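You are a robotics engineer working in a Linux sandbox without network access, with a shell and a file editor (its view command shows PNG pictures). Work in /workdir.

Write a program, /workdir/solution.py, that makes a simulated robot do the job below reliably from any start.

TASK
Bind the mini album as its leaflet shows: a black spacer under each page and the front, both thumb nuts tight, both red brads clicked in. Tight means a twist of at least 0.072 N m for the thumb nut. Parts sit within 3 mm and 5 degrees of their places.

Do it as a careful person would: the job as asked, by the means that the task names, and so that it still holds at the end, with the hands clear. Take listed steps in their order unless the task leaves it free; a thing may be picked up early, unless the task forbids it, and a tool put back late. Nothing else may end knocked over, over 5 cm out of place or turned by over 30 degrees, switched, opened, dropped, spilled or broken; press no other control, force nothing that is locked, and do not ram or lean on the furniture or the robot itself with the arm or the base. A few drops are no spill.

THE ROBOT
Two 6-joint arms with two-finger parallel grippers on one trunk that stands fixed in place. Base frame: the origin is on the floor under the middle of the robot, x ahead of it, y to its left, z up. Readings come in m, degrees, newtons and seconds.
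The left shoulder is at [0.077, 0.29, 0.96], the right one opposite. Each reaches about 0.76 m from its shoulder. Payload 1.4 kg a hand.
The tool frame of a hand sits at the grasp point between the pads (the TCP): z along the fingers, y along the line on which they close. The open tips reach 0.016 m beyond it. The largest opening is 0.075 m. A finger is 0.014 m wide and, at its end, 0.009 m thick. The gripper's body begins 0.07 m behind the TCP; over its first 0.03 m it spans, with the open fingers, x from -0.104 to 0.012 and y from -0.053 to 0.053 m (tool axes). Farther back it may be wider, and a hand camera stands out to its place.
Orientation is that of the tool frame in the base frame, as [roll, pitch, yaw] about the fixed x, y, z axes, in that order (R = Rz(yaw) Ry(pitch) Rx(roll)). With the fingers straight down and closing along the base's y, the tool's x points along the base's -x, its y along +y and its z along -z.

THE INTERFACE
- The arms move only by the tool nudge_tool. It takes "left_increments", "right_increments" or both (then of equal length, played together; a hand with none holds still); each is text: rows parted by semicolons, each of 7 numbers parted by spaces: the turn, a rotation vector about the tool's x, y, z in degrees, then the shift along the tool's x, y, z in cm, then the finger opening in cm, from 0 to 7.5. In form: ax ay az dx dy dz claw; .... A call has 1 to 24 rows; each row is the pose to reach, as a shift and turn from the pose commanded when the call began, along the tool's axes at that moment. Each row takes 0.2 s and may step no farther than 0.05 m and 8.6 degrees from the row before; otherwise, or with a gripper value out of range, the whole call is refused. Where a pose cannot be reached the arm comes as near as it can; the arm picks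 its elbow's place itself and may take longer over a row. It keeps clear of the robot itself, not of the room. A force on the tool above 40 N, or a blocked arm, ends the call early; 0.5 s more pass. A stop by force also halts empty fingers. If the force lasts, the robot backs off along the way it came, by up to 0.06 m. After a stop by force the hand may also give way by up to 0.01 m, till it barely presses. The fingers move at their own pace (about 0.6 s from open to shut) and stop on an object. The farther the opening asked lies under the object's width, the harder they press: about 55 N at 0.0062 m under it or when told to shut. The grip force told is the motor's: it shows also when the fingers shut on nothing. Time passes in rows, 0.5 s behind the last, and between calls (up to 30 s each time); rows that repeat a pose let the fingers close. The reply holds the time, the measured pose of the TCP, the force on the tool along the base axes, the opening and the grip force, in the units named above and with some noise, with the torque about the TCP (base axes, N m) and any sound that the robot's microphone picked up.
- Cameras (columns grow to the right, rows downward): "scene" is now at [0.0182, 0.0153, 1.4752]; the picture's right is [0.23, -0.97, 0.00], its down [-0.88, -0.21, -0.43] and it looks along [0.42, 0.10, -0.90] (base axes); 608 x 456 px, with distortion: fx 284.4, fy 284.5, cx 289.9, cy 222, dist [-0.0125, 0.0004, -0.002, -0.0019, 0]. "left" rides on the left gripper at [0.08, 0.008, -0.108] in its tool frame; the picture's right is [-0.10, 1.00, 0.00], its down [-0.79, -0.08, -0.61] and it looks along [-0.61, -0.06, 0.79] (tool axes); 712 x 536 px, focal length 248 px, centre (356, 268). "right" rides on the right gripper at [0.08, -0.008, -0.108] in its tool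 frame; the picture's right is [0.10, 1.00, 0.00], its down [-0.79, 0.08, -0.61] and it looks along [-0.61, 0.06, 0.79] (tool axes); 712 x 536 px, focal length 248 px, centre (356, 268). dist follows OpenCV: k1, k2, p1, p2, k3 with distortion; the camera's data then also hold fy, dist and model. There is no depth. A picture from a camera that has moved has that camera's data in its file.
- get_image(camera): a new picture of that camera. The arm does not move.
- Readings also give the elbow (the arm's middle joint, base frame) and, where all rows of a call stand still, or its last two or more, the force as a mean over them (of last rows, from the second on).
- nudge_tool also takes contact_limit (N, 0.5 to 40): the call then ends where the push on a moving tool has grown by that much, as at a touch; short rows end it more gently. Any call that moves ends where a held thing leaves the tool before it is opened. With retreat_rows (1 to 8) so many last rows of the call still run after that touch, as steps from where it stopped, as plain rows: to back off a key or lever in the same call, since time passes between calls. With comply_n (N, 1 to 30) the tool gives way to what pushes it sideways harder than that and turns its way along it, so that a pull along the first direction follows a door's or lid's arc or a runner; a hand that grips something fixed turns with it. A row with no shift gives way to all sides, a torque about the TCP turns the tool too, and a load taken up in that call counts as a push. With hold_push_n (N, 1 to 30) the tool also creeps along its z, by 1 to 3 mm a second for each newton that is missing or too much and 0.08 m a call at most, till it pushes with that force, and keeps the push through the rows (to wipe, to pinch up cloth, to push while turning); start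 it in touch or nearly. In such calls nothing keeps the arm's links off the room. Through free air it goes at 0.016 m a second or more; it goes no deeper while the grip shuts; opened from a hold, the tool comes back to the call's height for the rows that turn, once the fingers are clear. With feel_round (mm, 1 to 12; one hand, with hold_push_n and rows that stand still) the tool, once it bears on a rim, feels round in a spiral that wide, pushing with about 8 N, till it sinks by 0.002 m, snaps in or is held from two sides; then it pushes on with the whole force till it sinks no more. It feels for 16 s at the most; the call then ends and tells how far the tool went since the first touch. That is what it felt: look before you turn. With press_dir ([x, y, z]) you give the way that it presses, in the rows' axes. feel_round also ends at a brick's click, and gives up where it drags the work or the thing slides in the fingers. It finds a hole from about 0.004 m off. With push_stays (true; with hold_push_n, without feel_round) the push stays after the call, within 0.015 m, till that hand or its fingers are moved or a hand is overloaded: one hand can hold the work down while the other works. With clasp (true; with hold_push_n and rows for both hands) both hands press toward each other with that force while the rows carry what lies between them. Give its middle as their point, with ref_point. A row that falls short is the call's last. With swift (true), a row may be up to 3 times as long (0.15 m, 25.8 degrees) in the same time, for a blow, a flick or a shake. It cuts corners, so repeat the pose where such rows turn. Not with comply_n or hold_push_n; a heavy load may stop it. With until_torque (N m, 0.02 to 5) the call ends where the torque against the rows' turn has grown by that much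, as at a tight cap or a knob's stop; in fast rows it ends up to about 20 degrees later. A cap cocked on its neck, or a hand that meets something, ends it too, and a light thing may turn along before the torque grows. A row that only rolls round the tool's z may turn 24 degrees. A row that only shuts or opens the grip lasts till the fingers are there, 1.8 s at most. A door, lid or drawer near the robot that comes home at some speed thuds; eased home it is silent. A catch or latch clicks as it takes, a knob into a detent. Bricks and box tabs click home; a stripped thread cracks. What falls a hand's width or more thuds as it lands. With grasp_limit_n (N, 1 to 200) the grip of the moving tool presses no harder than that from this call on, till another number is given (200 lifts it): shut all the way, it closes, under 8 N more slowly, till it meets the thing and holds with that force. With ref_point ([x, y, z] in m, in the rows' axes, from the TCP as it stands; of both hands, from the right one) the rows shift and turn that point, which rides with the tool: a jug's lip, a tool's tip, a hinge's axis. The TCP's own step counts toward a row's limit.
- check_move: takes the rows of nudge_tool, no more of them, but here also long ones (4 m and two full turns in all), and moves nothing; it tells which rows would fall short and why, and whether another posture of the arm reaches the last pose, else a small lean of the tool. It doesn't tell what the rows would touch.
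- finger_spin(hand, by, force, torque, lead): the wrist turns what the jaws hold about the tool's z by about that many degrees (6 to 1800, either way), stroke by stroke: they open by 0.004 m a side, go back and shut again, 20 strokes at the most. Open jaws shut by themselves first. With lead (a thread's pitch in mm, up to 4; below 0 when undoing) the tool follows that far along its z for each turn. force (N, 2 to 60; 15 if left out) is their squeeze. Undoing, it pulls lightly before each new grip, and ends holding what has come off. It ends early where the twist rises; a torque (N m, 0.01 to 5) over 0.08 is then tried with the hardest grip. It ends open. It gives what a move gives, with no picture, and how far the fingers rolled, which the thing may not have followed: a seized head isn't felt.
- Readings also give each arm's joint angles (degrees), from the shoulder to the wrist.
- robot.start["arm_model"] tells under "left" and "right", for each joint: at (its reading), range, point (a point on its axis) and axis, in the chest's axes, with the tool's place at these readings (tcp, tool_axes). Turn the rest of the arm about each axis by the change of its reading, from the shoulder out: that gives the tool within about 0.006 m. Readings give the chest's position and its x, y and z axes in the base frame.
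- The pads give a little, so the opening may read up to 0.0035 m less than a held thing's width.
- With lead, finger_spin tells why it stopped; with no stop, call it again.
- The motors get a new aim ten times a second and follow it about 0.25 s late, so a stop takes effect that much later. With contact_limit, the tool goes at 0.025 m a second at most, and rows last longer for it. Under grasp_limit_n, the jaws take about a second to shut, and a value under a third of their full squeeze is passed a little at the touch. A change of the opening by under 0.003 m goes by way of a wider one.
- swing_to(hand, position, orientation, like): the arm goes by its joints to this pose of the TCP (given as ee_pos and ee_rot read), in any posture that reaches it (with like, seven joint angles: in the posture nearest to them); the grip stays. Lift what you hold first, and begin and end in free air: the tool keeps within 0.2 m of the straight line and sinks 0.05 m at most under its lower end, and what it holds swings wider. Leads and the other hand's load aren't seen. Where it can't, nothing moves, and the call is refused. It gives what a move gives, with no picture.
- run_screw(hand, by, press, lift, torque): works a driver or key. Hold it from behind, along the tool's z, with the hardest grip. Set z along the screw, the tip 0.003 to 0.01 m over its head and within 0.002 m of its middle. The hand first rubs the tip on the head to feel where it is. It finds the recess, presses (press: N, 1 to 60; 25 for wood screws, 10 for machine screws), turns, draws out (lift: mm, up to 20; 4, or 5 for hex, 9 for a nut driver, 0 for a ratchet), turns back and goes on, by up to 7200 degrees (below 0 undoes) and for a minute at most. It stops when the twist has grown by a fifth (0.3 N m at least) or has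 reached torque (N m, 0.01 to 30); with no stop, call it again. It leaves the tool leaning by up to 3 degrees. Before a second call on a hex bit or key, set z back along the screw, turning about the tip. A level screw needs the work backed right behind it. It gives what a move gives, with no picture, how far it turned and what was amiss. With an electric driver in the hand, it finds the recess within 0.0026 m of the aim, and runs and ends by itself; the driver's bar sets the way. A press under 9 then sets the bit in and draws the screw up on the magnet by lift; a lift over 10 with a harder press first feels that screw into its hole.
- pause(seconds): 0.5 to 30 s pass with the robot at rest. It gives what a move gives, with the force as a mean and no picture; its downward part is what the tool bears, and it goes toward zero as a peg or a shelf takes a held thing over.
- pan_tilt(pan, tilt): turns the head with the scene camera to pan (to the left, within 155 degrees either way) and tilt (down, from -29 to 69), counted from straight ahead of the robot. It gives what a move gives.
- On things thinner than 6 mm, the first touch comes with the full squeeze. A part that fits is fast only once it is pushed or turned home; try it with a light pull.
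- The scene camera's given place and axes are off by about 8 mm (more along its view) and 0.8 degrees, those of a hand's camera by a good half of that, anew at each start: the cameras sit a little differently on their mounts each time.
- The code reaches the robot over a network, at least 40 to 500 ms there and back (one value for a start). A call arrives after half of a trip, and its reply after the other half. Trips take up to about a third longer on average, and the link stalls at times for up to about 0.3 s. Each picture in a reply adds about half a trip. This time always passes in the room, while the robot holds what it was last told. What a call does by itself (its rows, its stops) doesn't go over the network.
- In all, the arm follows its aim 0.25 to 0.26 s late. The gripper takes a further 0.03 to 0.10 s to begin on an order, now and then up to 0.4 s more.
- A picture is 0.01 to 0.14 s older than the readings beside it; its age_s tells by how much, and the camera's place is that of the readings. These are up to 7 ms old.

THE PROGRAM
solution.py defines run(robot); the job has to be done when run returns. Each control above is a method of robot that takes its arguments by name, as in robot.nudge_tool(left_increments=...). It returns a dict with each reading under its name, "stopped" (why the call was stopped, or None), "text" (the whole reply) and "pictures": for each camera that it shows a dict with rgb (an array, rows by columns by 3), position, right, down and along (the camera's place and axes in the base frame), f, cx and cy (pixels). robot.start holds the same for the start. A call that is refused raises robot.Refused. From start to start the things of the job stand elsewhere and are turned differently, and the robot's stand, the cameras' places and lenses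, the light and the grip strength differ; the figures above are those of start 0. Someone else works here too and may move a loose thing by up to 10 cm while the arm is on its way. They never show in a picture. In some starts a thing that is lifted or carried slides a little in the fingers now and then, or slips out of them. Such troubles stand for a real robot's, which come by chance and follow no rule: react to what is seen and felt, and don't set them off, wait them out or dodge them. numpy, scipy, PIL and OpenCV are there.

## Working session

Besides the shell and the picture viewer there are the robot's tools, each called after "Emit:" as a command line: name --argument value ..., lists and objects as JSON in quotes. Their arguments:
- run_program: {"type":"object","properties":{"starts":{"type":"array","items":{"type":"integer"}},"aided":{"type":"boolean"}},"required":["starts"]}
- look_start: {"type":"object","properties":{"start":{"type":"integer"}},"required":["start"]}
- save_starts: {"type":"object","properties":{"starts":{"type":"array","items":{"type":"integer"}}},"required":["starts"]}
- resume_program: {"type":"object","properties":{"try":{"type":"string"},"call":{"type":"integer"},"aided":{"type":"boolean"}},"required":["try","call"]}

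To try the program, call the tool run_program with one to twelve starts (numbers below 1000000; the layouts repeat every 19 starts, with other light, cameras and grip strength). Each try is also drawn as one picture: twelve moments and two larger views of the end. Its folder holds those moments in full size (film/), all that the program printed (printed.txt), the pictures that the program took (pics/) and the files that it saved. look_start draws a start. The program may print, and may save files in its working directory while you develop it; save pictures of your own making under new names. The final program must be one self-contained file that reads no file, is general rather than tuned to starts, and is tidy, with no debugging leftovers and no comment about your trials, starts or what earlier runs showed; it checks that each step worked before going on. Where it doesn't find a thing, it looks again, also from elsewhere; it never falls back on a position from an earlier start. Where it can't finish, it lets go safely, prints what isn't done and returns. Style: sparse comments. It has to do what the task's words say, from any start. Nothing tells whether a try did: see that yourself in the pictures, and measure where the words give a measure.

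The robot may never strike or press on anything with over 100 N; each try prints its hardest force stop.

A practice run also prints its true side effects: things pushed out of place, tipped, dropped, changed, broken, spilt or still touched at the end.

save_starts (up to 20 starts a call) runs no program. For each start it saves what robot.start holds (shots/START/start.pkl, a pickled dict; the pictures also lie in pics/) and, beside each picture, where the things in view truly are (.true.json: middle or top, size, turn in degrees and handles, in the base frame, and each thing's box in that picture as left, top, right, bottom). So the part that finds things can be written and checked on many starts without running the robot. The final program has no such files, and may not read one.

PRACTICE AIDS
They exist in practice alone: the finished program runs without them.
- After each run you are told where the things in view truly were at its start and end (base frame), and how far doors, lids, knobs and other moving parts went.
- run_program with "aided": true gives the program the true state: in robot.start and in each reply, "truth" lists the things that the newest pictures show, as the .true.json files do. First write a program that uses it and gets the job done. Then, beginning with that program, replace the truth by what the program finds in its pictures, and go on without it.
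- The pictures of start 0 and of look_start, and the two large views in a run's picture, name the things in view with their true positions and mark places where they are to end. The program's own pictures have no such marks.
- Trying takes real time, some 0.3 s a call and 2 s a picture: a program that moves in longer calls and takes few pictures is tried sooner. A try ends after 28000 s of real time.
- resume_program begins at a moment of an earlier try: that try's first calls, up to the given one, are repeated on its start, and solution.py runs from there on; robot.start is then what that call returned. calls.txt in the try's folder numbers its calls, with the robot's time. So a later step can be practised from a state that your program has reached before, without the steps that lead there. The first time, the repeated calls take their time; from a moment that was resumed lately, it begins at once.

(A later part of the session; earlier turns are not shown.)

```bash
cd /workdir && cat src/c_motion.py
```

```text
# ---------------------------------------------------------------- the arms

JOINTS = [0, 1, 3, 4, 5, 6]
OPEN = .075
FRICTION = np.array([.17, .5, .24, .15, .24, .27]) * DEG     # how far each joint trails its aim
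CREEP = np.array([.2, .19, .3, .3, .28, .35]) * DEG         # the travel over which that builds up
STIFFNESS = np.array([80, 80, 80, 10, 10, 10])              # N m per radian
PLAY = .14 * DEG                                            # how far the first link trails its motor
PLATE_EDGE, PLATE_TOP = .171, -.105                         # the mounting plate, in the chest's frame
CAMERA_BOX = np.array(box(62, 98, -26, 26, -126, -90)) * MM
# Errors of an arm's readings: joint zeros, sag, place of the base, seat of the gripper, and a passing rest.
PASSING = spread(.8, .8, .35, .2)
ERRORS = np.r_[[2 * DEG] * 9, [12 * MM] * 3, spread(1.5, 1.5, .6, .6), PASSING]


def slack_after(slack, change):
    """The joints' friction (-1 to 1) after a further turn."""
    way = np.sign(change)
    return way + (slack - way) * np.exp(-abs(change) / CREEP)


def motors_for(goal, link, motor):
    """The motors' angles that bring the links to `goal`, in spite of the first joint's play."""
    turn = goal[0] - link[0]
    return np.r_[goal[0] + PLAY * np.sign(turn) if abs(turn) > .035 * DEG else motor[0], goal[1:]]


@lru_cache(maxsize=None)
def hand_points(width):
    """Points all over the hand and its camera, in the tool frame."""
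    half = width / 2 / MM + 29
    solids = [s.points for s in gripper_model(width)] + [CAMERA_BOX, np.array(box(-72, 0, -half, half, -60, -29)) * MM]
    return np.vstack([(t * p[:, None] + (1 - t) * p).reshape(-1, 3) for p in solids for t in (.17, .33, .5)])


class Arm:
    """One arm with its camera. It learns its own errors, so that poses here are true ones."""

    def __init__(self, robot, side):
        self.robot, self.side = robot, side
        start = robot.start
        model = start['arm_model'][side]
        self.chest = pose(start['chest position'], Rotation.from_matrix(np.array(start['chest axes']).T).as_rotvec())
        axes = np.array(model['axis'], float)[JOINTS] @ self.chest[:3, :3].T
        self.axes = axes / norm(axes, axis=1)[:, None]
        self.points = apply(self.chest, np.array(model['point'])[JOINTS])
        self.screws = np.zeros((6, 4, 4))
        self.screws[:, :3, :3] = np.cross(np.eye(3), self.axes[:, None])
        self.screws[:, :3, 3] = np.cross(self.points, self.axes)
        self.zero = np.radians(model['at'])[JOINTS]
        self.low, self.high = np.radians(model['range'])[JOINTS].T
        self.home = self.chest @ pose(model['tcp'], Rotation.from_matrix(np.array(model['tool_axes']).T).as_rotvec())
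        self.errors, self.doubt = np.zeros(len(ERRORS)), np.diag(ERRORS ** 2)
        self.q, self.read = self.zero, self.home
        self.slack, self.lag, self.load = np.zeros(6), 0.0, np.zeros(6)
        self.claw = OPEN
        self.calibrated = self.parked = False
        self.held = None
        self.sense(start)
        self.mount = inv(self.read) @ camera_of(start['pictures'][side])

    def chain(self, q):
        """The tool's pose at joint angles q, and its Jacobian."""
        angles = (q - self.zero)[:, None, None]
        frames = np.eye(4) + np.sin(angles) * self.screws + (1 - np.cos(angles)) * self.screws @ self.screws
        for k in range(1, 6):
            frames[k] = frames[k - 1] @ frames[k]
        T = frames[5] @ self.home
        axes = (frames[:, :3, :3] @ self.axes[..., None])[..., 0].T
        arms = T[:3, 3:] - (frames[:, :3, :3] @ self.points[..., None])[..., 0].T - frames[:, :3, 3].T
        return T, np.vstack([axes[[1, 2, 0]] * arms[[2, 0, 1]] - axes[[2, 0, 1]] * arms[[1, 2, 0]], axes])

    def actual(self, q, errors=None):
        e = self.errors if errors is None else errors
        q = q + e[:6]
        q[1:4] += e[6:9] * self.chain(q)[1][2, 1:4]
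        T = self.chain(q)[0] @ pose(e[12:15], e[15:18])
        T[:3, :3] = pose(turn=e[21:24])[:3, :3] @ T[:3, :3]
        return moved(T, e[9:12] + e[18:21])

    def link(self):
        return self.q - np.eye(6)[0] * PLAY * self.lag

    def tool(self):
        return self.actual(self.link())

    def solve(self, target, seed=None, model=None):
        """Joint angles for a pose of the tool, or None if it is out of reach."""
        model = model or self.actual
        q = self.guess(target) if seed is None else seed
        for _ in range(16):
            T = model(q)
            miss = np.r_[target[:3, 3] - T[:3, 3], turn_of(target @ T.T)]
            if norm(miss) < 3e-5:
                return q
            J = self.chain(q)[1]
            step = np.linalg.solve(J.T @ J + 1e-6 * np.eye(6), J.T @ miss)
            q = np.clip(q + step * min(1, .5 / abs(step).max()), self.low, self.high)
        return None

    def bearing(self, T):
        return np.arctan2(*(T[1::-1, 3] - self.points[0, 1::-1]))

    def guess(self, target):
        def bearings(T):
            return self.bearing(T), wrap(np.arctan2(-T[0, 1], T[1, 1]) - self.bearing(T))

        q = np.array([0, 45, 85, 45, 90, 0]) * DEG
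        change = np.subtract(bearings(target), bearings(self.chain(q)[0]))
        q[[0, 5]] += wrap(change) * np.sign(self.axes[[0, 5], 2])
        return np.clip(q, self.low, self.high)

    def ease(self, target, width=OPEN):
        """How far (in degrees) a pose keeps from the joints' limits; negative if it cannot be taken."""
        q = self.solve(target)
        if q is None:
            return -1.0
        for T in (moved(target, -self.errors[9:12]), self.chain(q)[0]):
            x, _, z = apply(inv(self.chest) @ T, hand_points(width)).T
            if np.maximum(x - PLATE_EDGE, z - PLATE_TOP).min() < 8 * MM:
                return -1.0
        room = np.minimum(q - self.low, self.high - q) / DEG
        return min(room.min(), (self.high[2] - q[2]) / DEG, q[2] / DEG - 12)

    def sense(self, reply):
        turn = Rotation.from_euler('xyz', reply[self.side + '_ee_rot'], degrees=True).as_rotvec()
        read = pose(reply[self.side + '_ee_pos'], turn)
        q = np.radians(reply[self.side + '_joint angles'])[JOINTS]
        finer = self.solve(read, q, lambda q: self.chain(q)[0])
        q = q if finer is None or abs(finer - q).max() > .5 * DEG else finer
        way = twist(inv(self.read) @ read)
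        self.forget(np.exp(-norm(way[:3]) / .08 - norm(way[3:]) / .5))
        self.lag = np.clip(self.lag + (q[0] - self.q[0]) / PLAY, -1, 1)
        self.slack = slack_after(self.slack, q - self.q)
        self.q, self.read, self.reply = q, read, reply
        self.width = reply[self.side + '_gripper_width']

    def forget(self, keep):
        fade = np.r_[np.ones(18), np.full(6, keep)]
        fresh = np.r_[np.full(6, (.05 * DEG) ** 2 * (1 - keep)), np.zeros(12), PASSING ** 2 * (1.03 - keep ** 2)]
        self.errors = self.errors * fade
        self.doubt = self.doubt * np.outer(fade, fade) + np.diag(fresh)

    def send(self, rows, **options):
        """Plays poses given in the tool's frame; tells whether the twist that was asked for ended them."""
        text = ';'.join(' '.join('%.4f' % v for v in (*turn_of(T) / DEG, *T[:3, 3] * 100, self.claw * 100)) for T in rows)
        try:
            self.sense(self.robot.nudge_tool(**{self.side + '_increments': text}, **options))
        except self.robot.Refused as refusal:
            raise Trouble('a move was refused: %s' % refusal)
        stop = self.reply['stopped']
        if stop:
            self.load = np.zeros(6)
            if 'until_torque' not in options or not any(word in stop for word in ('torque', 'twist')):
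                raise Trouble('the %s arm was stopped: %s' % (self.side, stop))
        return bool(stop)

    def command(self):
        """The joints' present aim, from which the next rows count; under load it lies beyond what the tool touches."""
        return self.q + self.slack * FRICTION + self.load

    def step(self, goal, pace):
        """One call toward the link angles `goal`, on a straight line, making up for friction and play."""
        change = goal - self.link()
        goal = motors_for(goal, self.link(), self.q)
        begin = self.command()
        aim = goal + slack_after(self.slack, goal - self.q) * FRICTION
        if norm(self.chain(self.q)[1][:3] @ change) < 2 * MM:
            aim -= .2 * (aim - begin + self.load)
        first, last = self.chain(begin)[0], self.chain(aim)[0]
        way = [self.chain(begin + t * (aim - begin))[0] for t in np.linspace(0, 1, 9)]
        angle = max(norm(turn_of(inv(a) @ b)) for a, b in zip(way, way[1:])) * 8
        count = int(np.ceil(max(norm((last - first)[:3, 3]) / pace, angle / (7 * DEG), 1e-3)))
        speeds = np.r_[.5, np.ones(count - 1), .35, .15] if count > 1 or norm((last - first)[:3, 3]) > 3 * MM else np.ones(1)
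        rows = []
        for t in (np.cumsum(speeds) / speeds.sum())[:24]:
            T = self.chain(begin + t * (aim - begin))[0]
            T[:3, 3] = first[:3, 3] + t * (last - first)[:3, 3]
            rows.append(inv(first) @ T)
        self.load = np.zeros(6)
        self.send(rows)

    def miss(self, target):
        off = twist(inv(target) @ self.tool())
        return max(norm(off[:3]), norm(off[3:]) * .05)

    def angles(self, target, seed=None):
        goal = self.solve(target, seed)
        if goal is None:
            raise Trouble('a pose is out of reach')
        return goal

    def go(self, target, within=4 * MM, pace=35 * MM, tries=5, until=None):
        goal, short = self.angles(target), np.zeros(6)
        for _ in range(tries):
            self.step(goal, pace)
            if until() if until else self.miss(target) < within:
                break
            if 'out of reach' in self.reply['text'] and self.miss(target) > 4 * MM:
                raise Trouble('the %s arm falls short of a pose' % self.side)
            before, short = short, goal - self.link()
            first, second = (self.chain(self.q)[1][:3] @ np.c_[before, short]).T
            if norm(first) < 30 * MM and first @ second > (4 * MM) ** 2:
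                self.load = before + short
                break

    def play(self, path, forces=0.0, **options):
        """Follows poses, one a row, bearing down with the given forces."""
        first = self.chain(self.command())[0]
        link, motor, slack = self.link(), self.q, self.slack
        rows = []
        for k, (target, force) in enumerate(zip(path, np.broadcast_to(forces, len(path))), 1):
            link, before = self.angles(target, link), link
            motor, before = motors_for(link, before, motor), motor
            slack = slack_after(slack, motor - before)
            aim = motor + slack * FRICTION - force * self.chain(motor)[1][2] / STIFFNESS + max(1 - k / 3, 0) * self.load
            rows.append(inv(first) @ self.chain(aim)[0])
        if self.send(rows, **options):
            return True
        self.load = aim - self.q - self.slack * FRICTION
        return False

    def press(self, target, force, rows=8):
        self.play(between(self.tool(), target, rows), np.linspace(0, force, rows))

    def feel(self, top, depth, sway, force=0.0):
        """Sinks slowly from the pose `top`, swaying two ways so that what is held can find its way in."""
        path = between(self.tool(), top, 4)
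        for k in range(1, 21):
            swing = np.sin(k * np.pi / np.array([3, 4.5])) @ sway * min(1, (20 - k) / 2)
            path.append(moved(top, swing - (0, 0, depth * k / 20)))
        self.play(path, np.linspace(0, force, len(path)))

    def relax(self):
        if self.load.any():
            self.step(self.link(), 8 * MM)

    def rise(self, height):
        """Straight up to a height, as far as the arm reaches."""
        gap = height - self.tool()[2, 3]
        while gap > 3 * MM and self.solve(moved(self.tool(), (0, 0, gap))) is None:
            gap -= 5 * MM
        if gap > 3 * MM:
            self.go(moved(self.tool(), (0, 0, gap)), tries=1, pace=20 * MM)

    def grip(self, width, force=None):
        self.claw = float(np.clip(width, 0, OPEN))
        self.send([np.eye(4)] * 2, **({'grasp_limit_n': force} if force else {}))

    def look(self, table):
        tool = self.tool()
        view = View(self.robot.get_image(camera=self.side)['pictures'][self.side], tool @ self.mount)
        view.link = self.link()
        view.hide(gripper_model(self.width), tool)
        return view.balance(np.r_[tool[:2, 3], table], .15)

    def learn(self, view, found, known):
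        """A thing known to be at `known` was found elsewhere: that is the arm's own error (a Kalman step)."""
        relative = inv(view.camera) @ found.T
        noise = 5 * inv(found.info + np.diag(spread(50, 50, 30, 30) ** -2)) + np.diag(spread(.15, .25, .1, .05) ** 2)

        def offset(errors):
            return twist(inv(known) @ self.actual(view.link, errors) @ self.mount @ relative)

        errors = self.errors
        for again in range(3):
            here = offset(errors)
            H = np.stack([offset(errors + d) - here for d in np.eye(len(errors)) * 1e-5], 1) / 1e-5
            news = here + H @ (self.errors - errors)
            surprise = news @ np.linalg.solve(H @ self.doubt @ H.T + noise, news)
            if surprise > 25 and not again:
                self.doubt[18:, 18:] += np.diag(PASSING ** 2) * surprise / 12
            gain = self.doubt @ H.T @ inv(H @ self.doubt @ H.T + noise)
            errors = self.errors - gain @ news
        self.errors, self.doubt = errors, self.doubt - gain @ H @ self.doubt
        view.camera = self.actual(view.link) @ self.mount

    def seat_camera(self, views):
        """Finds the camera's true seat on the hand from the open fingers, which stand out in the mean of the views."""
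        mean = View(dict(views[0].picture, rgb=np.mean([v.raw for v in views], axis=0)), self.mount)
        fingers = placed(gripper_model(OPEN), inv(self.mount))
        found = fit(mean, fingers, self.mount, spread(5, 5, .4, .4), (14, 12, 10, 7, 5, 3, 2, 1.5))
        if found.score < .7:
            return False
        self.mount = self.mount @ inv(found.T) @ self.mount
        return True
```

```bash
cd /workdir && sed -n 1,240p src/d_task.py
```

```text
# ---------------------------------------------------------------- the job

PAGES = ('blue', 'red', 'cream', 'green')       # the leaflet's order, from the back up
HALF_TURN = level((0, 0, 0), np.pi)
BITE = 5.5 * MM                                 # how far the fingertips reach below a sheet's top face
SHOULDER = 8.7 * MM                             # where a post widens, from its tip
GOOD = .72                                      # share of an outline that has to be found
SWAYS = ((0, 2.5), (1.5, 2.5), (2.5, 0), (2.5, 1.5), (1.2, 1))
REACH = 103 * DEG                               # how far the wrist rolls either way on a nut


def lowest(hand):
    return apply(hand, np.array(box(-6, 6, 0, 0, TIP, TIP)) * MM)[:, 2].min()


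def grip_pose(ahead, heading, tilt, height):
    """The hand in a thing's frame, its fingertips so far ahead of the middle and reaching down to a height."""
    hand = hand_pose((0, 0, 0), heading, tilt)
    tips = apply(hand, (0, 0, TIP * MM))
    return moved(hand, (ahead * np.cos(heading) - tips[0], ahead * np.sin(heading) - tips[1], height - lowest(hand)))


class Part:
    def __init__(self, name, shapes, width, height):
        self.name, self.shapes, self.width = name, shapes, width * MM
        self.height = height * MM               # of its frame over the table, as it is laid out
        self.opening = min(self.width + 18 * MM, OPEN)
        self.T = None
        self.barred, self.refuted = [], []


class Sheet(Part):
    """A flat part that goes on the posts."""

    def __init__(self, name, shapes, width, thickness):
        super().__init__(name, shapes, width, 13 + thickness)
        self.thickness = thickness * MM
        self.strip = name == 'spacer'
        self.holes = np.array([(s * HOLE_X, 0 if self.strip else HOLE_Y, -thickness) for s in (-1, 1)]) * MM

    def grips(self, _):
        """Ways to hold it clear of the rails it lies on, each with its cost."""
        for heading in (0, np.pi):
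            for tilt in (15, 20, 25, 30, 35) if self.strip else (-15, -10, 0, 10, 15, 20, 25, 30):
                for offset in (0,) if self.strip else (0, -12, 12, -48, 48):
                    cost = abs(tilt - 10) * .4 + abs(offset) * .4 + 8 * (offset > 20)
                    yield cost, grip_pose(offset * MM, heading, tilt * DEG, -BITE)


class Knob(Part):
    """A nut or a brad; its frame is in the middle of the face that it stands on."""

    def __init__(self, name, shapes, width, height, place, clear):
        super().__init__(name, shapes, width, height)
        self.place, self.clear = np.array(place) * MM, clear * MM
        self.doubt, self.upright, self.started = None, False, False

    def put(self, T, across, up):
        self.T, self.doubt = level(T[:3, 3], 0), np.diag([across, across, up]) ** 2

    def grips(self, bearing):
        for tilt in (0,) if self.upright else (0, 15, 20, 25, 30, 35, 40, 44, 47, 50, 52):
            for aside in (0, -20, 20):
                ahead = 3 * MM if tilt else 0
                yield tilt * .5 + abs(aside) * .1, grip_pose(ahead, bearing + aside * DEG, tilt * DEG, self.clear)


class Job:
    def __init__(self, robot):
        self.robot = robot
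        self.arms = [Arm(robot, 'right'), Arm(robot, 'left')]
        self.album = self.table = self.block = None
        self.height = 0.0
        self.todo, self.done, self.vacant = [], [], []
        for name in PAGES + ('front',):
            shapes, thickness = (front_model(), COVER) if name == 'front' else (page_model(name), CARD)
            self.todo += [Sheet('spacer', spacer_model(), 16, STRIP), Sheet(name, shapes, 2 * HALF_WIDTH, thickness)]
        self.todo += [Knob('nut', nut_model(), 18, 0, (s * HOLE_X, HOLE_Y), 3) for s in (-1, 1)]
        self.todo += [Knob('brad', brad_model(), 14.4, BLOCK, (s * BRAD_X, BRAD_Y), 1.5) for s in (-1, 1)]

    def left(self, name):
        return [part for part in self.todo if part.name == name]

    def seat(self, part):
        """A part's place on the album as it now stands."""
        if isinstance(part, Knob):
            return pose((*part.place, self.height))
        return pose((0, HOLE_Y * MM - part.holes[0, 1], self.height + part.thickness))

    def album_model(self):
        sheets = [part for part in self.done if isinstance(part, Sheet)]
        knobs = [part for part in self.done if isinstance(part, Knob)]
        model = back_model()
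        for sheet in sheets:
            model += placed(sheet.shapes if sheet in sheets[-2:] else sheet.shapes[:1], sheet.seat, .5)
        capped = sum(part.name == 'nut' and (part in knobs or part.started) for part in self.done + self.todo)
        model += posts(self.height / MM)[capped:]
        return model + [s for knob in knobs for s in placed(knob.shapes, knob.seat, .5)]

    # ------------------------------------------------------------ getting about

    def travel(self, arm, target):
        safe = self.album[2, 3] + (68 + 12 * (self.height > 28 * MM)) * MM
        if apart(arm.tool(), target) > 30 * MM or norm(turn_of(inv(arm.tool()) @ target)) > 15 * DEG:
            arm.rise(safe)
            high = above(target, max(safe - target[2, 3], 0))
            arm.go(target if arm.solve(high) is None else high, 12 * MM)
        if arm.miss(target) > 4 * MM:
            arm.go(target)

    def hover(self, arm, spot, heading, tilt):
        """Takes up a viewpoint, or the nearest one that the arm reaches."""
        inward = np.r_[arm.points[0, :2] - spot[:2], 0]
        poses = (hand_pose(spot + share * inward, heading, tilt) for share in np.arange(0, .4, .03))
        target = next((T for T in poses if arm.ease(T) > 3), None)
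        if target is not None:
            self.travel(arm, target)
        return arm.look(self.table)

    def park(self, arm):
        if not arm.parked:
            if self.album is not None:
                arm.rise(self.album[2, 3] + 110 * MM)
            arm.go(arm.chest @ hand_pose((.25, .37 if arm.side == 'left' else -.37, .04), 0), 20 * MM)
            arm.parked = True

    def use(self, arm):
        for other in self.arms:
            if other is not arm:
                self.park(other)
        arm.parked = False

    def plan(self, part, start, goals):
        """The cheapest way to carry a part from start to one of the goals: cost, arm, grip and goal."""
        def ease(T):
            return min(arm.ease(above(T @ grip, h), part.opening) for h in (0, 55 * MM))

        best = None
        options = [(cost + 6 * arm.parked, arm, grip) for arm in self.arms for cost, grip in part.grips(arm.bearing(start))]
        for cost, arm, grip in sorted(options, key=lambda option: option[0]):
            if best and cost + 4 > best[0]:
                break
            first = ease(start)
            if first < 3 or any(arm is other and np.allclose(start @ grip, T, atol=.03) for other, T in part.barred):
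                continue
            for goal in goals:
                room = min(first, ease(goal))
                if room > 3 and (best is None or cost + 200 / room < best[0]):
                    best = cost + 200 / room, arm, grip, goal
        return best

    # ------------------------------------------------------------ finding things

    def overview(self):
        for arm in self.arms:
            self.park(arm)
        picture = self.robot.get_image(camera='scene')['pictures']['scene']
        view = View(picture, camera_of(picture))
        view.hide([shape(box(0, PLATE_EDGE / MM, -400, 400, PLATE_TOP / MM, PLATE_TOP / MM), 'black')], self.arms[0].chest, 3)
        for arm in self.arms:
            view.hide([shape(box(-110, 110, -70, 70, -250, 20), 'black')], arm.tool())
        return view

    def find_album(self):
        middle = self.arms[0].chest[:3, 3] + (.42, 0, -.2)
        for pan in (None, 0, -25, 25):
            if pan is not None:
                self.robot.pan_tilt(pan=pan, tilt=62)
            view = self.overview().balance(middle, .25)
            starts = [search(view, back_model(), middle + (0, 0, z), .22, ALL_ROUND[::2], step=3 * MM)[0][1] for z in (-.04, 0, .04)]
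            found = best_of(fit(view, back_model(), T @ flip, spread(15, 30, .3, 5), (5, 4, 3, 3, 2, 1.5))
                            for T in starts for flip in (np.eye(4), HALF_TURN))
            if found.score > .5:
                self.album = level(found.T[:3, 3], yaw_of(found.T))
                self.table = self.album[2, 3] - HOLDER_DEPTH * MM
                view.balance(self.album[:3, 3], .25)
                for name in ('front',) + PAGES + ('spacer', 'brad', 'nut'):
                    self.survey(view, name, self.album[:2, 3], .45, .05)
                return
        raise Trouble('the album is not in view')

    def survey(self, view, name, middle, radius, least):
        """Looks for the loose parts of a name in a view."""
        alike = self.left(name)
        if not alike:
            return
        view.hide(self.album_model(), self.album)
        for part in self.todo:
            if part.name != name and part.T is not None:
                view.hide(part.shapes[:1], part.T)
        shapes, count = (block_model(len(alike)), 1) if name == 'brad' else (alike[0].shapes, len(alike))
        places = spot(view, shapes, np.r_[middle, self.table + alike[0].height], radius, count + 3)
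        places = [(merit * .4 ** sum(apart(T, R) < 35 * MM for R in alike[0].refuted), T) for merit, T in places]
        places = sorted(places, key=lambda place: -place[0])[:count]
        places = [T for merit, T in places if merit > max(least, .55 * places[0][0])]
        if name == 'brad' and places:
            self.set_block(places[0], 8 * MM)
        for part, T in zip(alike * (name != 'brad'), sorted(places, key=lambda T: -T[0, 3])):
            if isinstance(part, Knob):
                part.put(T, 10 * MM, 3 * MM)
            else:
                part.T = level(T[:3, 3], yaw_of(T))

    def set_block(self, T, doubt):
        """Places the brads' block, and with it the brads: the nearer one first."""
        self.block = level(T[:3, 3], yaw_of(T))
        brads = self.left('brad')
        places = [self.block @ pose((x * MM, 0, 0)) for x in (-BLOCK_X, BLOCK_X)[:len(brads)]]
        for brad, place in zip(brads, sorted(places, key=lambda T: norm(T[:2, 3] - self.arms[0].points[0, :2]))):
            brad.put(place, doubt, doubt / 2)

    def find(self, part):
        """Looks for a missing part with the scene camera, then with the hands' cameras."""
        if len(part.refuted) < 3:
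            self.survey(self.overview().balance(self.album[:3, 3], .25), part.name, self.album[:2, 3], .5, .05)
        for arm, reach, aside in ((0, .5, -10), (0, .42, 30), (0, .36, -30), (1, .36, -5), (1, .25, 15), (1, .38, 35)):
            if part.T is not None:
                return
            arm = self.arms[arm]
            self.use(arm)
            arm.claw = OPEN
            bearing = arm.bearing(self.album) + aside * DEG
            place = np.r_[arm.points[0, :2] + reach * np.array([np.cos(bearing), np.sin(bearing)]), self.table + .15]
            self.survey(self.hover(arm, place, bearing, 30 * DEG), part.name, place[:2], .28, .15)

    def lose(self, part):
        part.refuted.append(part.T)
        part.T = None

    # ------------------------------------------------------------ measuring

    def calibrate(self, arm):
        """Views of the album from several sides tell the arm's errors."""
        def match(view, flip, shift):
            found = measure(view, self.album_model(), moved(self.album @ flip, shift), 50 * MM)
            for lift in (18, -18, 36, -36):
                if found.score < GOOD + .1:
                    guess = moved(self.album @ flip, shift + (0, 0, lift * MM))
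```

```bash
cd /workdir && sed -n 240,470p src/d_task.py
```

```text
                    guess = moved(self.album @ flip, shift + (0, 0, lift * MM))
                    found = best_of([found, measure(view, self.album_model(), guess, 50 * MM)])
            return found

        self.use(arm)
        arm.claw = OPEN
        bearing = arm.bearing(self.album)
        views = []
        for ahead, aside, height, turn, tilt in ((0, 0, 120, 0, 0), (-20, 40, 90, 75, 15), (60, 0, 95, 0, 25),
                                                 (-20, -40, 90, -75, 15), (-40, 0, 85, 0, 0)):
            place = apply(level(self.album[:3, 3], bearing), np.array([ahead, aside, height]) * MM)
            views.append(self.hover(arm, place, bearing + turn * DEG, tilt * DEG))
        flips = (np.eye(4),) if any(a.calibrated for a in self.arms) else (np.eye(4), HALF_TURN)
        first = best_of(match(views[0], flip, np.zeros(3)) for flip in flips)
        shift = (first.T - self.album)[:3, 3] * (first.score > GOOD)
        if first.score > GOOD + .15:
            flips = [flip for flip in flips if abs(wrap(yaw_of(first.T) - yaw_of(self.album @ flip))) < 90 * DEG]
        trials = [[match(view, flip, shift) for view in views] for flip in flips]
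        side = int(np.argmax([sum(f.score for f in fits) for fits in trials]))
        good = [(view, found) for view, found in zip(views, trials[side]) if found.score > GOOD]
        if len(good) < 3 or not arm.seat_camera(views):
            return
        self.album = self.album @ flips[side]
        for view, found in good:
            arm.forget(0)
            arm.learn(view, found, self.album)
        arm.calibrated = True

    def sight_album(self, arm, view):
        found = measure(view, self.album_model(), self.album)
        if found.score < GOOD and found.seen > 250:
            found = best_of([found, measure(view, self.album_model(), self.album, 15 * MM, 4)])
        good = found.score > GOOD - .1 and (found.seen > 250 or norm((found.T - self.album)[:3, 3]) < 4 * MM)
        if good:
            arm.learn(view, found, self.album)
        return good

    def recognise(self, view, shapes, guess, tries):
        """The true pose of a long part near the guess, sought within growing radii, turns and other heights."""
        for radius, turn, lift in tries:
            flips = (np.eye(4), HALF_TURN) if radius else (np.eye(4),)
            found = best_of(measure(view, shapes, above(guess @ flip, lift * MM), radius * MM, turn) for flip in flips)
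            if found.score > GOOD and found.seen > 80 and agreement(view, shapes, found.T) > .6:
                return found.T
        return None

    def sight(self, arm, sheet, tries):
        view = arm.look(self.table)
        if self.height and apart(sheet.T, self.album) > 70 * MM:
            view.hide(self.album_model(), self.album)
        found = self.recognise(view, sheet.shapes, sheet.T, tries)
        if found is not None:
            flipped = sheet.strip and abs(wrap(yaw_of(found) - yaw_of(sheet.T))) > 90 * DEG
            sheet.T = found @ HALF_TURN if flipped else found
        return found is not None

    def sight_held(self, arm, part):
        """Measures how the part sits in the fingers, and gives the view with the part masked."""
        view = arm.look(self.table)
        if abs(arm.width - part.width) > 5 * MM:
            raise Trouble('the %s is not in the fingers' % part.name)
        guess = arm.tool() @ arm.held
        if isinstance(part, Knob):
            found = fit(view, part.shapes, guess, spread(.25, 2, .5, .1), (7, 5, 4, 3, 2, 1.5))
        else:
            found = measure(view, part.shapes, guess)
            for x, angle in ((0, 6), (0, -6), (6, 0), (-6, 0), (0, 14), (0, -14), (12, 0), (-12, 0)):
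                if found.score < GOOD + .05:
                    found = best_of([found, measure(view, part.shapes, guess @ pose((x * MM, 0, 0), (0, angle * DEG, 0)))])
            if found.score < GOOD - .1:
                raise Trouble('the %s is not seen in the fingers' % part.name)
            arm.held = inv(arm.tool()) @ found.T
        view.hide(part.shapes, found.T)
        return view

    def check(self, arm, part):
        return self.sight_album(arm, self.sight_held(arm, part))

    # ------------------------------------------------------------ handling

    def reach(self, arm, target, across, below, over):
        def there():
            off = (arm.tool() - target)[:3, 3]
            return norm(off[:2]) < across and -below < off[2] < over

        arm.go(target, tries=8, until=there)
        arm.relax()

    def seize(self, arm, part):
        arm.grip(0, 50)
        if abs(arm.width - part.width) > 4 * MM:
            arm.grip(part.opening)
            return False
        arm.held = inv(arm.tool()) @ part.T
        arm.held[1, 3] = 0
        return True

    def lift(self, arm):
        arm.go(above(arm.tool(), 12 * MM), tries=1, pace=8 * MM)

    def let_go(self, arm, part):
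        arm.relax()
        arm.grip(part.width + 9 * MM)
        arm.held = None
        arm.go(above(arm.tool(), 25 * MM), tries=1, pace=12 * MM)

    def lay_down(self, arm, part, goal):
        self.travel(arm, above(goal @ inv(arm.held), 12 * MM))
        self.sight_held(arm, part)
        self.reach(arm, goal @ inv(arm.held), 2 * MM, 2 * MM, MM)
        self.let_go(arm, part)
        part.T = goal

    def sway(self, along, across):
        """Two swings along the album's sides, the larger one first."""
        swings = self.album[:3, :2].T * [[along * MM], [across * MM]]
        return swings if along > across else swings[::-1]

    # ------------------------------------------------------------ the sheets

    def take(self, arm, sheet, grip):
        """Picks a sheet up; False if it does not lie as it was thought to."""
        self.use(arm)
        arm.claw = sheet.opening
        self.travel(arm, above(sheet.T @ grip, 45 * MM))
        before = sheet.T
        if not self.sight(arm, sheet, ((22, 12, 0), (22, 12, -14), (130, 90, 0), (130, 90, -14))):
            self.lose(sheet)
            return False
        if apart(before, sheet.T) > 30 * MM or abs(wrap(yaw_of(before) - yaw_of(sheet.T))) > 15 * DEG:
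            return False
        arm.go(above(sheet.T @ grip, 14 * MM), 2 * MM, tries=2)
        before = sheet.T
        if not self.sight(arm, sheet, ((0, 0, 0), (12, 8, 0))) or apart(before, sheet.T) > 8 * MM:
            return False
        if sheet.T[2, 3] < self.table + 8 * MM:
            self.reach(arm, above(sheet.T @ grip, BITE), 2.5 * MM, 2 * MM, 2 * MM)
            arm.press(above(sheet.T @ grip, BITE - sheet.thickness), 1.5)
        else:
            self.reach(arm, sheet.T @ grip, 2.5 * MM, 2 * MM, .8 * MM)
        return self.seize(arm, sheet)

    def hole_offsets(self, arm, sheet):
        """From the posts' tips to the underside of the holes."""
        holes = apply(inv(self.album) @ arm.tool() @ arm.held, sheet.holes)
        return holes[np.argsort(holes[:, 0])] - np.array([(s * HOLE_X, HOLE_Y, POST) for s in (-1, 1)]) * MM

    def thread(self, arm, sheet, goal):
        """Lowers a sheet over the posts' tips, past their shoulders and down to the stack."""
        def hand(depth, aside=0.0):
            return moved(goal, self.album[:3, :3] @ (0, aside, POST * MM - self.height - depth)) @ inv(arm.held)

        if apart(sheet.T, goal) > 4 * MM:
            self.travel(arm, hand(-14 * MM, (-12 if sheet.strip else -22) * MM))
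            self.check(arm, sheet)
            arm.go(hand(-4 * MM), tries=1, pace=15 * MM)
        self.check(arm, sheet)
        floor = self.album[2, 3] + self.height + (PANEL * MM if sheet.strip else 0) + 1.2 * MM
        for attempt in range(30):
            off = self.hole_offsets(arm, sheet)
            depth, astray = -off[:, 2].max(), norm(off[:, :2], axis=1).max() > 4.5 * MM
            bottom = min(POST * MM - self.height, lowest(hand(0)) - floor)
            sway = self.sway(*SWAYS[np.random.randint(len(SWAYS))])
            if astray and off[:, 2].min() < MM:
                arm.go(above(arm.tool(), 5 * MM - off[:, 2].min()), tries=1, pace=8 * MM)
            elif depth < 2 * MM:
                arm.feel(hand(-2.5 * MM), 8 * MM, sway)
            elif depth < SHOULDER + 1.6 * MM:
                arm.feel(hand(SHOULDER - 3 * MM), min(9 * MM, bottom - SHOULDER + 6 * MM), sway)
            elif depth < bottom - 2.5 * MM:
                arm.press(hand(bottom), .3 * (attempt > 6), 10)
            else:
                return self.let_go(arm, sheet)
            self.check(arm, sheet)
        raise Trouble('the %s does not go down the posts' % sheet.name)

    def seated(self, arm, sheet, goal):
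        """Sees whether a sheet that was let go lies in its place."""
        view = arm.look(self.table)
        found = fit(view, sheet.shapes, goal, spread(1, 3, 2, .5), (8, 6, 4, 3, 2, 1.5))
        for lift, angle in ((6, 0), (4, 5), (4, -5), (14, 0), (POST - SHOULDER / MM - self.height / MM, 0)):
            if found.score < GOOD + .1:
                guess = above(goal, lift * MM) @ pose(turn=(0, angle * DEG, 0))
                other = fit(view, sheet.shapes, guess, spread(1, 5, 3, .5), (8, 6, 4, 3, 2, 1.5))
                found = other if other.score > found.score + .08 else found
        relative = inv(view.camera) @ found.T
        view.hide(sheet.shapes, found.T)
        self.sight_album(arm, view)
        sheet.T = view.camera @ relative
        return found.score < GOOD or apply(inv(goal) @ sheet.T, sheet.holes)[:, 2].max() + sheet.thickness < 5 * MM

    def bind(self, sheet):
        seat = self.album @ self.seat(sheet)
        goals = [seat, seat @ HALF_TURN] if sheet.strip else [seat]
        hanging = apart(sheet.T, seat) < 4 * MM
        if hanging:
            goals = [min(goals, key=lambda T: abs(wrap(yaw_of(T) - yaw_of(sheet.T))))]
        way = self.plan(sheet, sheet.T, goals)
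        direct = way is not None
        if not direct or way[0] > 50:
            stops = [T @ flip for T in self.vacant if .05 < apart(T, sheet.T) < .15 for flip in (np.eye(4), HALF_TURN)]
            onward = [self.plan(sheet, T, goals) for T in stops]
            detour = self.plan(sheet, sheet.T, [T for T, then in zip(stops, onward) if then and then[0] < 50])
            if detour:
                way, direct = detour, False
        if way is None:
            self.lose(sheet)
            raise Trouble('the %s lies out of reach' % sheet.name)
        _, arm, grip, goal = way
        try:
            if not self.take(arm, sheet, grip):
                return False
        except Trouble:
            sheet.barred.append((arm, sheet.T @ grip))
            raise
        if not hanging:
            self.lift(arm)
        if not direct:
            self.lay_down(arm, sheet, goal)
            return False
        if not sheet.strip and not hanging:
            self.vacant.append(sheet.T)
        self.thread(arm, sheet, goal)
        return self.seated(arm, sheet, goal)
```

```bash
cd /workdir && cat src/e_knobs.py && cat src/z_debug.py
```

```text
    # ------------------------------------------------------------ nuts and brads

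    def sight_knob(self, arm, knob, radius=0.0):
        """Refines a knob's place by one more view; a view tells its direction well and its distance poorly."""
        view = arm.look(self.table)
        if apart(knob.T, self.album) < 60 * MM:
            hidden = view.hidden.copy()
            view.hide(knob.shapes, knob.T, 5)
            self.sight_album(arm, view)
            view.hidden = hidden
        else:
            view.hide(self.album_model(), self.album)
        if knob.name == 'brad' and radius:
            tries = ((25, 12, 0), (25, 12, -10), (25, 12, 10), (120, 90, 0))
            block = self.recognise(view, block_model(len(self.left('brad'))), self.block, tries)
            if block is None:
                return False
            self.set_block(block, 2 * MM)
        elif radius:
            knob.T = above(search(view, knob.shapes, knob.T[:3, 3] + (0, 0, 6 * MM), radius, [0])[0][1], -6 * MM)
        found = fit(view, knob.shapes, knob.T, spread(5, 5, .3, .1), (10, 8, 6, 4, 3, 2, 1.5))
        if found.score < .55 or agreement(view, knob.shapes, found.T) < .3:
            return False
        ray = found.T[:3, 3] + (0, 0, 6 * MM) - view.camera[:3, 3]
        noise = np.outer(ray, ray) * .025 ** 2 + np.eye(3) * (.3 * MM) ** 2
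        doubt = knob.doubt + np.eye(3) * (.4 * MM) ** 2
        gain = doubt @ inv(doubt + noise)
        knob.T, knob.doubt = moved(knob.T, gain @ (found.T - knob.T)[:3, 3]), doubt - gain @ doubt
        return True

    def take_knob(self, arm, knob, grip):
        self.use(arm)
        arm.claw = knob.opening
        for height, radius in ((45, 28), (18, 0), (7, 0)):
            self.travel(arm, above(knob.T @ grip, height * MM))
            before = knob.T
            if not self.sight_knob(arm, knob, radius * MM):
                self.lose(knob)
                return False
            if apart(before, knob.T) > 30 * MM or arm.ease(knob.T @ grip, knob.opening) < 0:
                return False
        self.reach(arm, knob.T @ grip, 1.2 * MM, MM, MM)
        self.sight_knob(arm, knob)
        if arm.miss(knob.T @ grip) > 1.6 * MM:
            self.reach(arm, knob.T @ grip, 1.2 * MM, MM, MM)
        return self.seize(arm, knob)

    def tow(self, arm, brad, other):
        """Draws the block nearer by the brad in the fingers, if the other one stands too far out."""
        outward = np.r_[other.T[:2, 3] - arm.points[0, :2], 0]
        for shift in np.arange(0, 45, 5) * MM:
            way = -outward / norm(outward) * shift
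            plan = self.plan(other, moved(other.T, way), [self.album @ self.seat(other)])
            if plan and lean_of(plan[2]) > np.pi - 48 * DEG:
                break
        if shift > 10 * MM:
            before = arm.tool()
            arm.play([before] * 4 + between(before, moved(before, way), 16), np.r_[1, 2, np.full(18, 3)])
            arm.relax()
            way = (arm.tool() - before)[:3, 3] * (1, 1, 0)
            self.block, brad.T, other.T = (moved(T, way) for T in (self.block, brad.T, other.T))

    def fetch(self, knob, place):
        """Picks a knob up so that it can be set on a place; gives the arm and the knob's pose there."""
        way = self.plan(knob, knob.T, [level(place[:3, 3], turn * DEG) for turn in (0, 30, -30)])
        if way is None:
            way = self.plan(knob, moved(knob.T, (-20 * MM, 0, 0)), [level(place[:3, 3], 0)])
        if way is None:
            self.lose(knob)
            raise Trouble('the %s lies out of reach' % knob.name)
        _, arm, grip, goal = way
        if not self.take_knob(arm, knob, grip):
            return None
        if knob.name == 'brad' and len(self.left('brad')) > 1:
            other = self.left('brad')[1]
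            self.tow(arm, knob, other)
            if apart(self.block @ pose((-BLOCK_X * MM, 0, 0)), other.T) > BLOCK_X * MM:
                self.block = self.block @ HALF_TURN
        self.lift(arm)
        return arm, goal

    def offset(self, arm, goal):
        return (arm.tool() @ arm.held - goal)[:3, 3]

    def enter(self, arm, knob, goal, rim, depth):
        """Feels a knob onto its post or into its hole, till it is so far below the height where it would catch."""
        self.travel(arm, above(goal, rim + 10 * MM) @ inv(arm.held))
        self.check(arm, knob)
        arm.go(above(goal, rim + 4 * MM) @ inv(arm.held), tries=1)
        self.check(arm, knob)
        for attempt in range(10):
            sway = self.sway(*((1.2, 2.2), (2.2, 1.2), (1, 3.5))[attempt % 3])
            arm.feel(above(goal, rim + 1.5 * MM) @ inv(arm.held), 5.5 * MM, sway, .3)
            self.check(arm, knob)
            off = self.offset(arm, goal)
            if off[2] < rim - depth and norm(off[:2]) < 3.5 * MM:
                return
        raise Trouble('the %s does not find its way in' % knob.name)

    def start_nut(self, nut):
        """Sets a nut on its post with the fingers upright; gives the arm, which still holds it."""
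        label = self.album @ pose((0, -8 * MM, self.height))
        got = self.fetch(nut, label)
        if not got:
            return None
        arm, goal = got
        if lean_of(arm.held) < np.pi - 4 * DEG:
            self.travel(arm, above(goal, 12 * MM) @ inv(arm.held))
            self.check(arm, nut)
            arm.go(above(goal, 3 * MM) @ inv(arm.held), 1.5 * MM)
            self.check(arm, nut)
            arm.press(goal @ inv(arm.held), 1, 6)
            nut.put(level(np.r_[(arm.tool() @ arm.held)[:2, 3], label[2, 3]], 0), 1.5 * MM, .3 * MM)
            self.let_go(arm, nut)
            nut.upright = True
            return None
        seat = self.album @ self.seat(nut)
        heading = yaw_of(inv(arm.held)) + np.pi
        goal = level(seat[:3, 3], arm.bearing(seat) + REACH - heading)
        self.enter(arm, nut, goal, self.album[2, 3] + POST * MM - seat[2, 3], 1.3 * MM)
        return arm

    def roll(self, arm, seat, begin, end, rows, force, **options):
        """Rolls the hand about a post, between headings counted from the arm's bearing."""
        now = inv(level(seat[:3, 3], arm.bearing(seat) + begin)) @ arm.tool()
        ahead, height = (now[0, 3], lowest(now)) if force else (0, 4.5 * MM)
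        speeds = np.r_[0, 0, .4, .8, np.ones(rows - 6), .6, .2] if force else np.r_[.3, np.ones(rows - 3), .5, .15]
        grip = grip_pose(ahead, 0, 0, height)
        path = [level(seat[:3, 3], arm.bearing(seat) + begin + t * (end - begin)) @ grip for t in np.cumsum(speeds) / speeds.sum()]
        return arm.play(path, force * np.r_[.5, np.ones(rows - 3), .5, 0], swift=True, **options)

    def nut_height(self, arm, nut, seat):
        """How far a nut on its post stands over the front."""
        view = arm.look(self.table)
        hidden = view.hidden.copy()
        view.hide(nut.shapes, nut.T, 5)
        self.sight_album(arm, view)
        view.hidden = hidden
        found = fit(view, nut.shapes, nut.T, spread(.4, 3, .5, .1), (7, 5, 4, 3, 2, 1.5))
        if found.score < .5 or apart(found.T, seat) > 3 * MM:
            return None
        nut.T = above(seat, found.T[2, 3] - seat[2, 3])
        return nut.T[2, 3] - seat[2, 3]

    def heading(self, arm, seat):
        return wrap(yaw_of(arm.tool()) + np.pi - arm.bearing(seat))

    def screw_on(self, nut):
        seat = self.album @ self.seat(nut)
        arm = self.start_nut(nut)
        if not arm:
            return False
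        nut.started, nut.T = True, above(seat, self.offset(arm, seat)[2])
        stops = 0
        for stroke in range(22):
            squeeze, limit = TESTS[stops]
            arm.grip(0, squeeze)
            stopped = self.roll(arm, seat, self.heading(arm, seat), -REACH, 24 if stops else 20, 3, until_torque=limit)
            arm.held = None
            arm.grip(nut.opening)
            self.nut_height(arm, nut, seat)
            stops += stopped
            if stops == len(TESTS):
                break
            self.roll(arm, seat, self.heading(arm, seat), REACH, 13, 0)
            self.nut_height(arm, nut, seat)
            target = level(seat[:3, 3], arm.bearing(seat) + REACH) @ grip_pose(0, 0, 0, 4.5 * MM)
            if apart(arm.tool(), target) > 1.5 * MM or abs((arm.tool() - target)[2, 3]) > 2.5 * MM:
                self.reach(arm, target, 1.5 * MM, 2.5 * MM, 2.5 * MM)
        self.let_go(arm, nut)
        return True

    def click_in(self, brad):
        seat = self.album @ self.seat(brad)
        got = self.fetch(brad, seat)
        if not got:
            return False
        arm, goal = got
        self.enter(arm, brad, goal, PIN * MM, 1.5 * MM)
        for force in (3, 6, 10, 15, 20, 26):
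            arm.press(goal @ inv(arm.held), force)
            heard = 'click' in arm.reply['text']
            self.check(arm, brad)
            if heard:
                break
        self.let_go(arm, brad)
        brad.put(seat, .3 * MM, 4 * MM)
        self.sight_knob(arm, brad)
        return True

    # ------------------------------------------------------------ the whole

    def recover(self, part):
        """Puts back what is still in the fingers, and lifts the hands clear."""
        for arm in self.arms:
            if arm.held is not None and abs(arm.width - part.width) < 5 * MM:
                arm.rise(self.album[2, 3] + 68 * MM)
                self.lay_down(arm, part, part.T)
            elif arm.held is not None:
                arm.held = part.T = None
            if not arm.parked:
                arm.rise(self.album[2, 3] + 80 * MM)

    def fit_part(self, part):
        step = dict(nut=self.screw_on, brad=self.click_in).get(part.name, self.bind)
        for _ in range(10):
            try:
                if part.T is None:
                    self.find(part)
                if part.T is not None and step(part):
                    return
            except Trouble as trouble:
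                print(trouble)
                try:
                    self.recover(part)
                except Trouble as trouble:
                    print(trouble)
        raise Trouble('the %s is not fitted' % part.name)

    def work(self):
        self.find_album()
        for arm in reversed(self.arms):
            for _ in range(3):
                if not arm.calibrated:
                    self.calibrate(arm)
            if not arm.calibrated:
                raise Trouble('the %s camera does not make out the album' % arm.side)
        while self.todo:
            part = self.todo[0]
            self.fit_part(part)
            part.seat = self.seat(part)
            self.height += part.thickness if isinstance(part, Sheet) else 0
            self.done.append(self.todo.pop(0))
        for arm in self.arms:
            self.park(arm)


TESTS = ((15, .1), (15, .1), (25, .14))


def run(robot):
    Job(robot).work()


# ---- dev only
import pickle, traceback, time as _time
np.set_printoptions(suppress=True, linewidth=200, precision=2)
_U = spread(1, 1, 1, 1)
_S = dict(n=0, job=None, depth=0, t=0)
_LOG = []
_F = open('trace.txt', 'w')


def _p(*a):
    print('%5.0f' % _S['t'], ' ' * _S['depth'], *a, flush=True, file=_F)


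def _draw(view, items, sc=2, pad=25):
    im = cv2.resize(np.clip(view.rgb[..., ::-1] * 125, 0, 255).astype('u1'), None, fx=sc, fy=sc, interpolation=cv2.INTER_CUBIC); U = []
    for shapes, C, hidden in items:
        keep = view.hidden; view.hidden = hidden
        for s, p, n in outline(view, shapes, C):
            if len(p) < 3: continue
            u = view.pixels(apply(C, p)); o, w = trace(view, s, u, n, 2); U.append(u)
            for a, b, c in zip(u, o, w): cv2.circle(im, tuple(np.round(((a + .5) * sc - .5) * 4).astype(int)), 3, (0, 255, 0) if c > .3 and abs(b) < 1 else (0, 0, 255), -1, cv2.LINE_AA, 2)
        view.hidden = keep
    return im


def _flush():
    v = _S.get('view')
    if v is not None and v.fits:
        items = [(s, C, h) for sc, s, C, h in v.fits.values()]
        im = _draw(v, items)
        cv2.imwrite('o%03d.jpg' % v.num, im if v.dist is not None else im[::-1, ::-1][230:, 200:-200], [1, 85])
    _S['view'] = None


_init0 = View.__init__
def _init(self, picture, camera):
    _init0(self, picture, camera); _flush(); _S['n'] += 1; self.num = _S['n']; self.fits = {}; _S['view'] = self
View.__init__ = _init
_fit0 = fit
def fit(view, shapes, start, sigma, reaches=(5, 4, 3, 2, 1.5)):
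    f = _fit0(view, shapes, start, sigma, reaches)
    k = (shapes[0].colour, len(shapes))
    if reaches[-1] <= 1.5:
        if f.score >= view.fits.get(k, (0,))[0]: view.fits[k] = (f.score, shapes, inv(view.camera) @ f.T, view.hidden.copy())
        _LOG.append(('fit', view.num, k, view.camera, start, f))
        if _S.get('quiet') != view.num or 1: _S.setdefault('fits', []).append((view.num, k[0], round(f.score, 2), f.seen, twist(inv(start) @ f.T) / _U))
    return f
_look0 = Arm.look
def _look(self, table):
    v = _look0(self, table)
    _LOG.append(('look', v.num, self.side, v.picture if _KEEP else None, v.camera, self.tool(), self.mount, self.width, self.q, self.lag, self.read, self.held, table, _S['t']))
    return v
Arm.look = _look
_KEEP = False


def _fits():
    F = _S.pop('fits', [])
    best = {}
    for f in F: best.setdefault(f[:2], []).append(f)
    for k, L in best.items():
        b = max(L, key=lambda f: f[2]); _p('  o%03d' % b[0], *b[1:], '(%d fits)' % len(L) if len(L) > 1 else '')


def _wrap(cls, name, after=None, before=None, nest=True):
    if not hasattr(cls, name): return
    f0 = getattr(cls, name)
    def f(self, *a, **k):
        if before: _fits(); _p(name, before(self, *a, **k))
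        _S['depth'] += nest
        try: r = f0(self, *a, **k)
        except Trouble as e:
            _fits(); _p(name, 'TROUBLE', e); raise
        finally: _S['depth'] -= nest
        if after: _fits(); _p(name, '->', after(self, r, *a, **k))
        return r
    setattr(cls, name, f)


def _xyz(T): return 'None' if T is None else '%s yaw %.1f lean %.1f' % (np.round(T[:3, 3] * 1000, 1), yaw_of(T) / DEG, lean_of(T) / DEG)
_sense0 = Arm.sense
def _sense(self, reply):
    _sense0(self, reply); _S['t'] = reply['t']
    _LOG.append(('sense', self.side, self.q, self.read, reply[self.side + '_wrist_force'], reply[self.side + '_wrist_torque'], self.width, reply['t']))
    txt = reply['text']
    for line in txt.split('\n'):
        if line.strip() and not line.startswith(('t:', 'left_', 'right_', 'chest', 'head pan', 'arm_model')) and 'stops so far' not in line and 'joints allow' not in line and _S['calls']: _p('TEXT', line[:600])
    if reply['stopped']: _p('STOPPED', reply['stopped'])
Arm.sense = _sense
_step0 = Arm.step
def _step(self, goal, pace, **k):
    q0, s0 = self.link(), self.slack
    r = _step0(self, goal, pace, **k)
    _LOG.append(('step', self.side, q0, goal, self.link(), s0))
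    _S['steps'] = _S.get('steps', 0) + 1
    return r
Arm.step = _step
def _goafter(self, r, target, *a, **k):
    T = self.tool(); n = _S.pop('steps', 0)
    return '%s x%d off %s %s F %s w %.1f' % (np.round(target[:3, 3] * 1000), n, (T - target)[:3, 3] * 1000, turn_of(T @ inv(target)) / DEG, self.reply[self.side + '_wrist_force'], self.width * 1000)
_wrap(Arm, 'go', _goafter, nest=False)
def _playafter(self, r, path, forces=0, **k):
    T = self.tool(); target = path[-1]; A = _S['job'].album[:3, :3].T
    return '%s off %s %s F %s M %s w %.1f f %.1f %s' % (r, A @ (T - target)[:3, 3] * 1000, A @ turn_of(T @ inv(target)) / DEG, self.reply[self.side + '_wrist_force'], self.reply[self.side + '_wrist_torque'], self.width * 1000, np.max(forces), k.get('until_torque', ''))
_wrap(Arm, 'play', _playafter, nest=False)
_wrap(Arm, 'feel', None, lambda s, top, d, sway, *a: 'sway %s' % np.round(abs(sway @ _S['job'].album[:3, :2]).sum(0) * 1000, 1), nest=False)
_wrap(Job, 'nut_height', lambda s, r, arm, nut, seat: '%s hand %s head %.0f' % (r and round(r * 1000, 2), apply(inv(seat) @ arm.tool(), (0, 0, TIP * MM)) * 1000, s.heading(arm, seat) / DEG), nest=False)
_wrap(Job, 'seated', lambda s, r, arm, sheet, goal: '%s %s' % (r, twist(inv(goal) @ sheet.T) / _U), nest=False)
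_wrap(Job, 'find', lambda s, r, k: _xyz(k.T), lambda s, k: k.name)
_wrap(Arm, 'grip', lambda s, r, *a, **k: 'w %.1f f %s' % (s.width * 1000, s.reply[s.side + '_grip_force']), nest=False)
_learn0 = Arm.learn
def _learn(self, view, found, known):
    rel = inv(view.camera) @ found.T; b = twist(inv(known) @ self.actual(view.link) @ self.mount @ rel) / _U
    _learn0(self, view, found, known); _fits()
    _p('learn', b, '->', twist(inv(known) @ view.camera @ rel) / _U)
Arm.learn = _learn
_wrap(Job, 'calibrate', lambda s, r, a: '%s J %s sag %s base %s tool %s' % (a.side, a.errors[:6] / DEG, a.errors[6:9] / DEG, a.errors[9:12] / MM, a.errors[12:18] / _U))
_wrap(Job, 'find_album', lambda s, r: _xyz(s.album) + '\n' + '\n'.join('      %s %s' % (h.name, _xyz(h.T)) for h in s.todo))
_wrap(Job, 'sight_knob', lambda s, r, arm, k, *a: '%s %s sd %s' % (r, _xyz(k.T), np.sqrt(np.diag(k.doubt)) * 1000), nest=False)
_wrap(Job, 'sight_fellow', lambda s, r, a, b, k: _xyz(k.T))
_wrap(Job, 'tow', lambda s, r, a, b, k: _xyz(k.T))
_wrap(Job, 'scout', lambda s, r, k: _xyz(k.T))
_wrap(Job, 'recover', lambda s, r, k: _xyz(k.T), lambda s, k: k.name)
_wrap(Job, 'plan', lambda s, r, sheet, *a: r and '%s cost %.0f %s grip %s tilt %.0f' % (sheet.name, r[0], r[1].side, np.round(r[2][:3, 3] * 1000), np.degrees(np.arcsin(r[2][2, 0])) * -1), nest=False)
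_wrap(Job, 'sight', lambda s, r, arm, sheet, *a: '%s %s' % (r, _xyz(sheet.T)), nest=False)
_wrap(Job, 'check', lambda s, r, arm, part: (s.hole_offsets(arm, part) / MM).ravel() if isinstance(part, Sheet) else twist(inv(s.album @ s.seat(part)) @ arm.tool() @ arm.held) / _U, nest=False)
_wrap(Job, 'take', lambda s, r, *a: r)
_wrap(Job, 'gaps', lambda s, r, *a: r if r is None else r / MM, nest=False)
_wrap(Job, 'pat', None, lambda s, a, *r: r)
for _n in ('bind', 'screw_on', 'click_in'): _wrap(Job, _n, None, lambda s, part: '==== %s call %d' % (part.name, _S['calls']))
class _Cap(Exception): pass
class _Proxy:
    def __init__(s, r): s.r = r; s.start = r.start; s.Refused = r.Refused
    def __getattr__(s, n):
        def f(**k):
            _S['calls'] += 1
            if _S['t'] > _S.get('cap', 1e9): raise _Cap('cap')
            return getattr(s.r, n)(**k)
        return f
_S['calls'] = 0
def run(robot):
    robot = _Proxy(robot)
    try:
        job = _S['job'] = Job(robot)
        if '_patch' in globals(): _patch(job, robot.start)
        job.work()
    except _Cap: print('cap; left', len(job.todo))
    except Exception: _fits(); print(traceback.format_exc()[-400:]); _p(traceback.format_exc())
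    _flush(); pickle.dump([tuple(tuple(x) if isinstance(x, Fit) else x for x in l) for l in _LOG], open('log.pkl', 'wb'))
```

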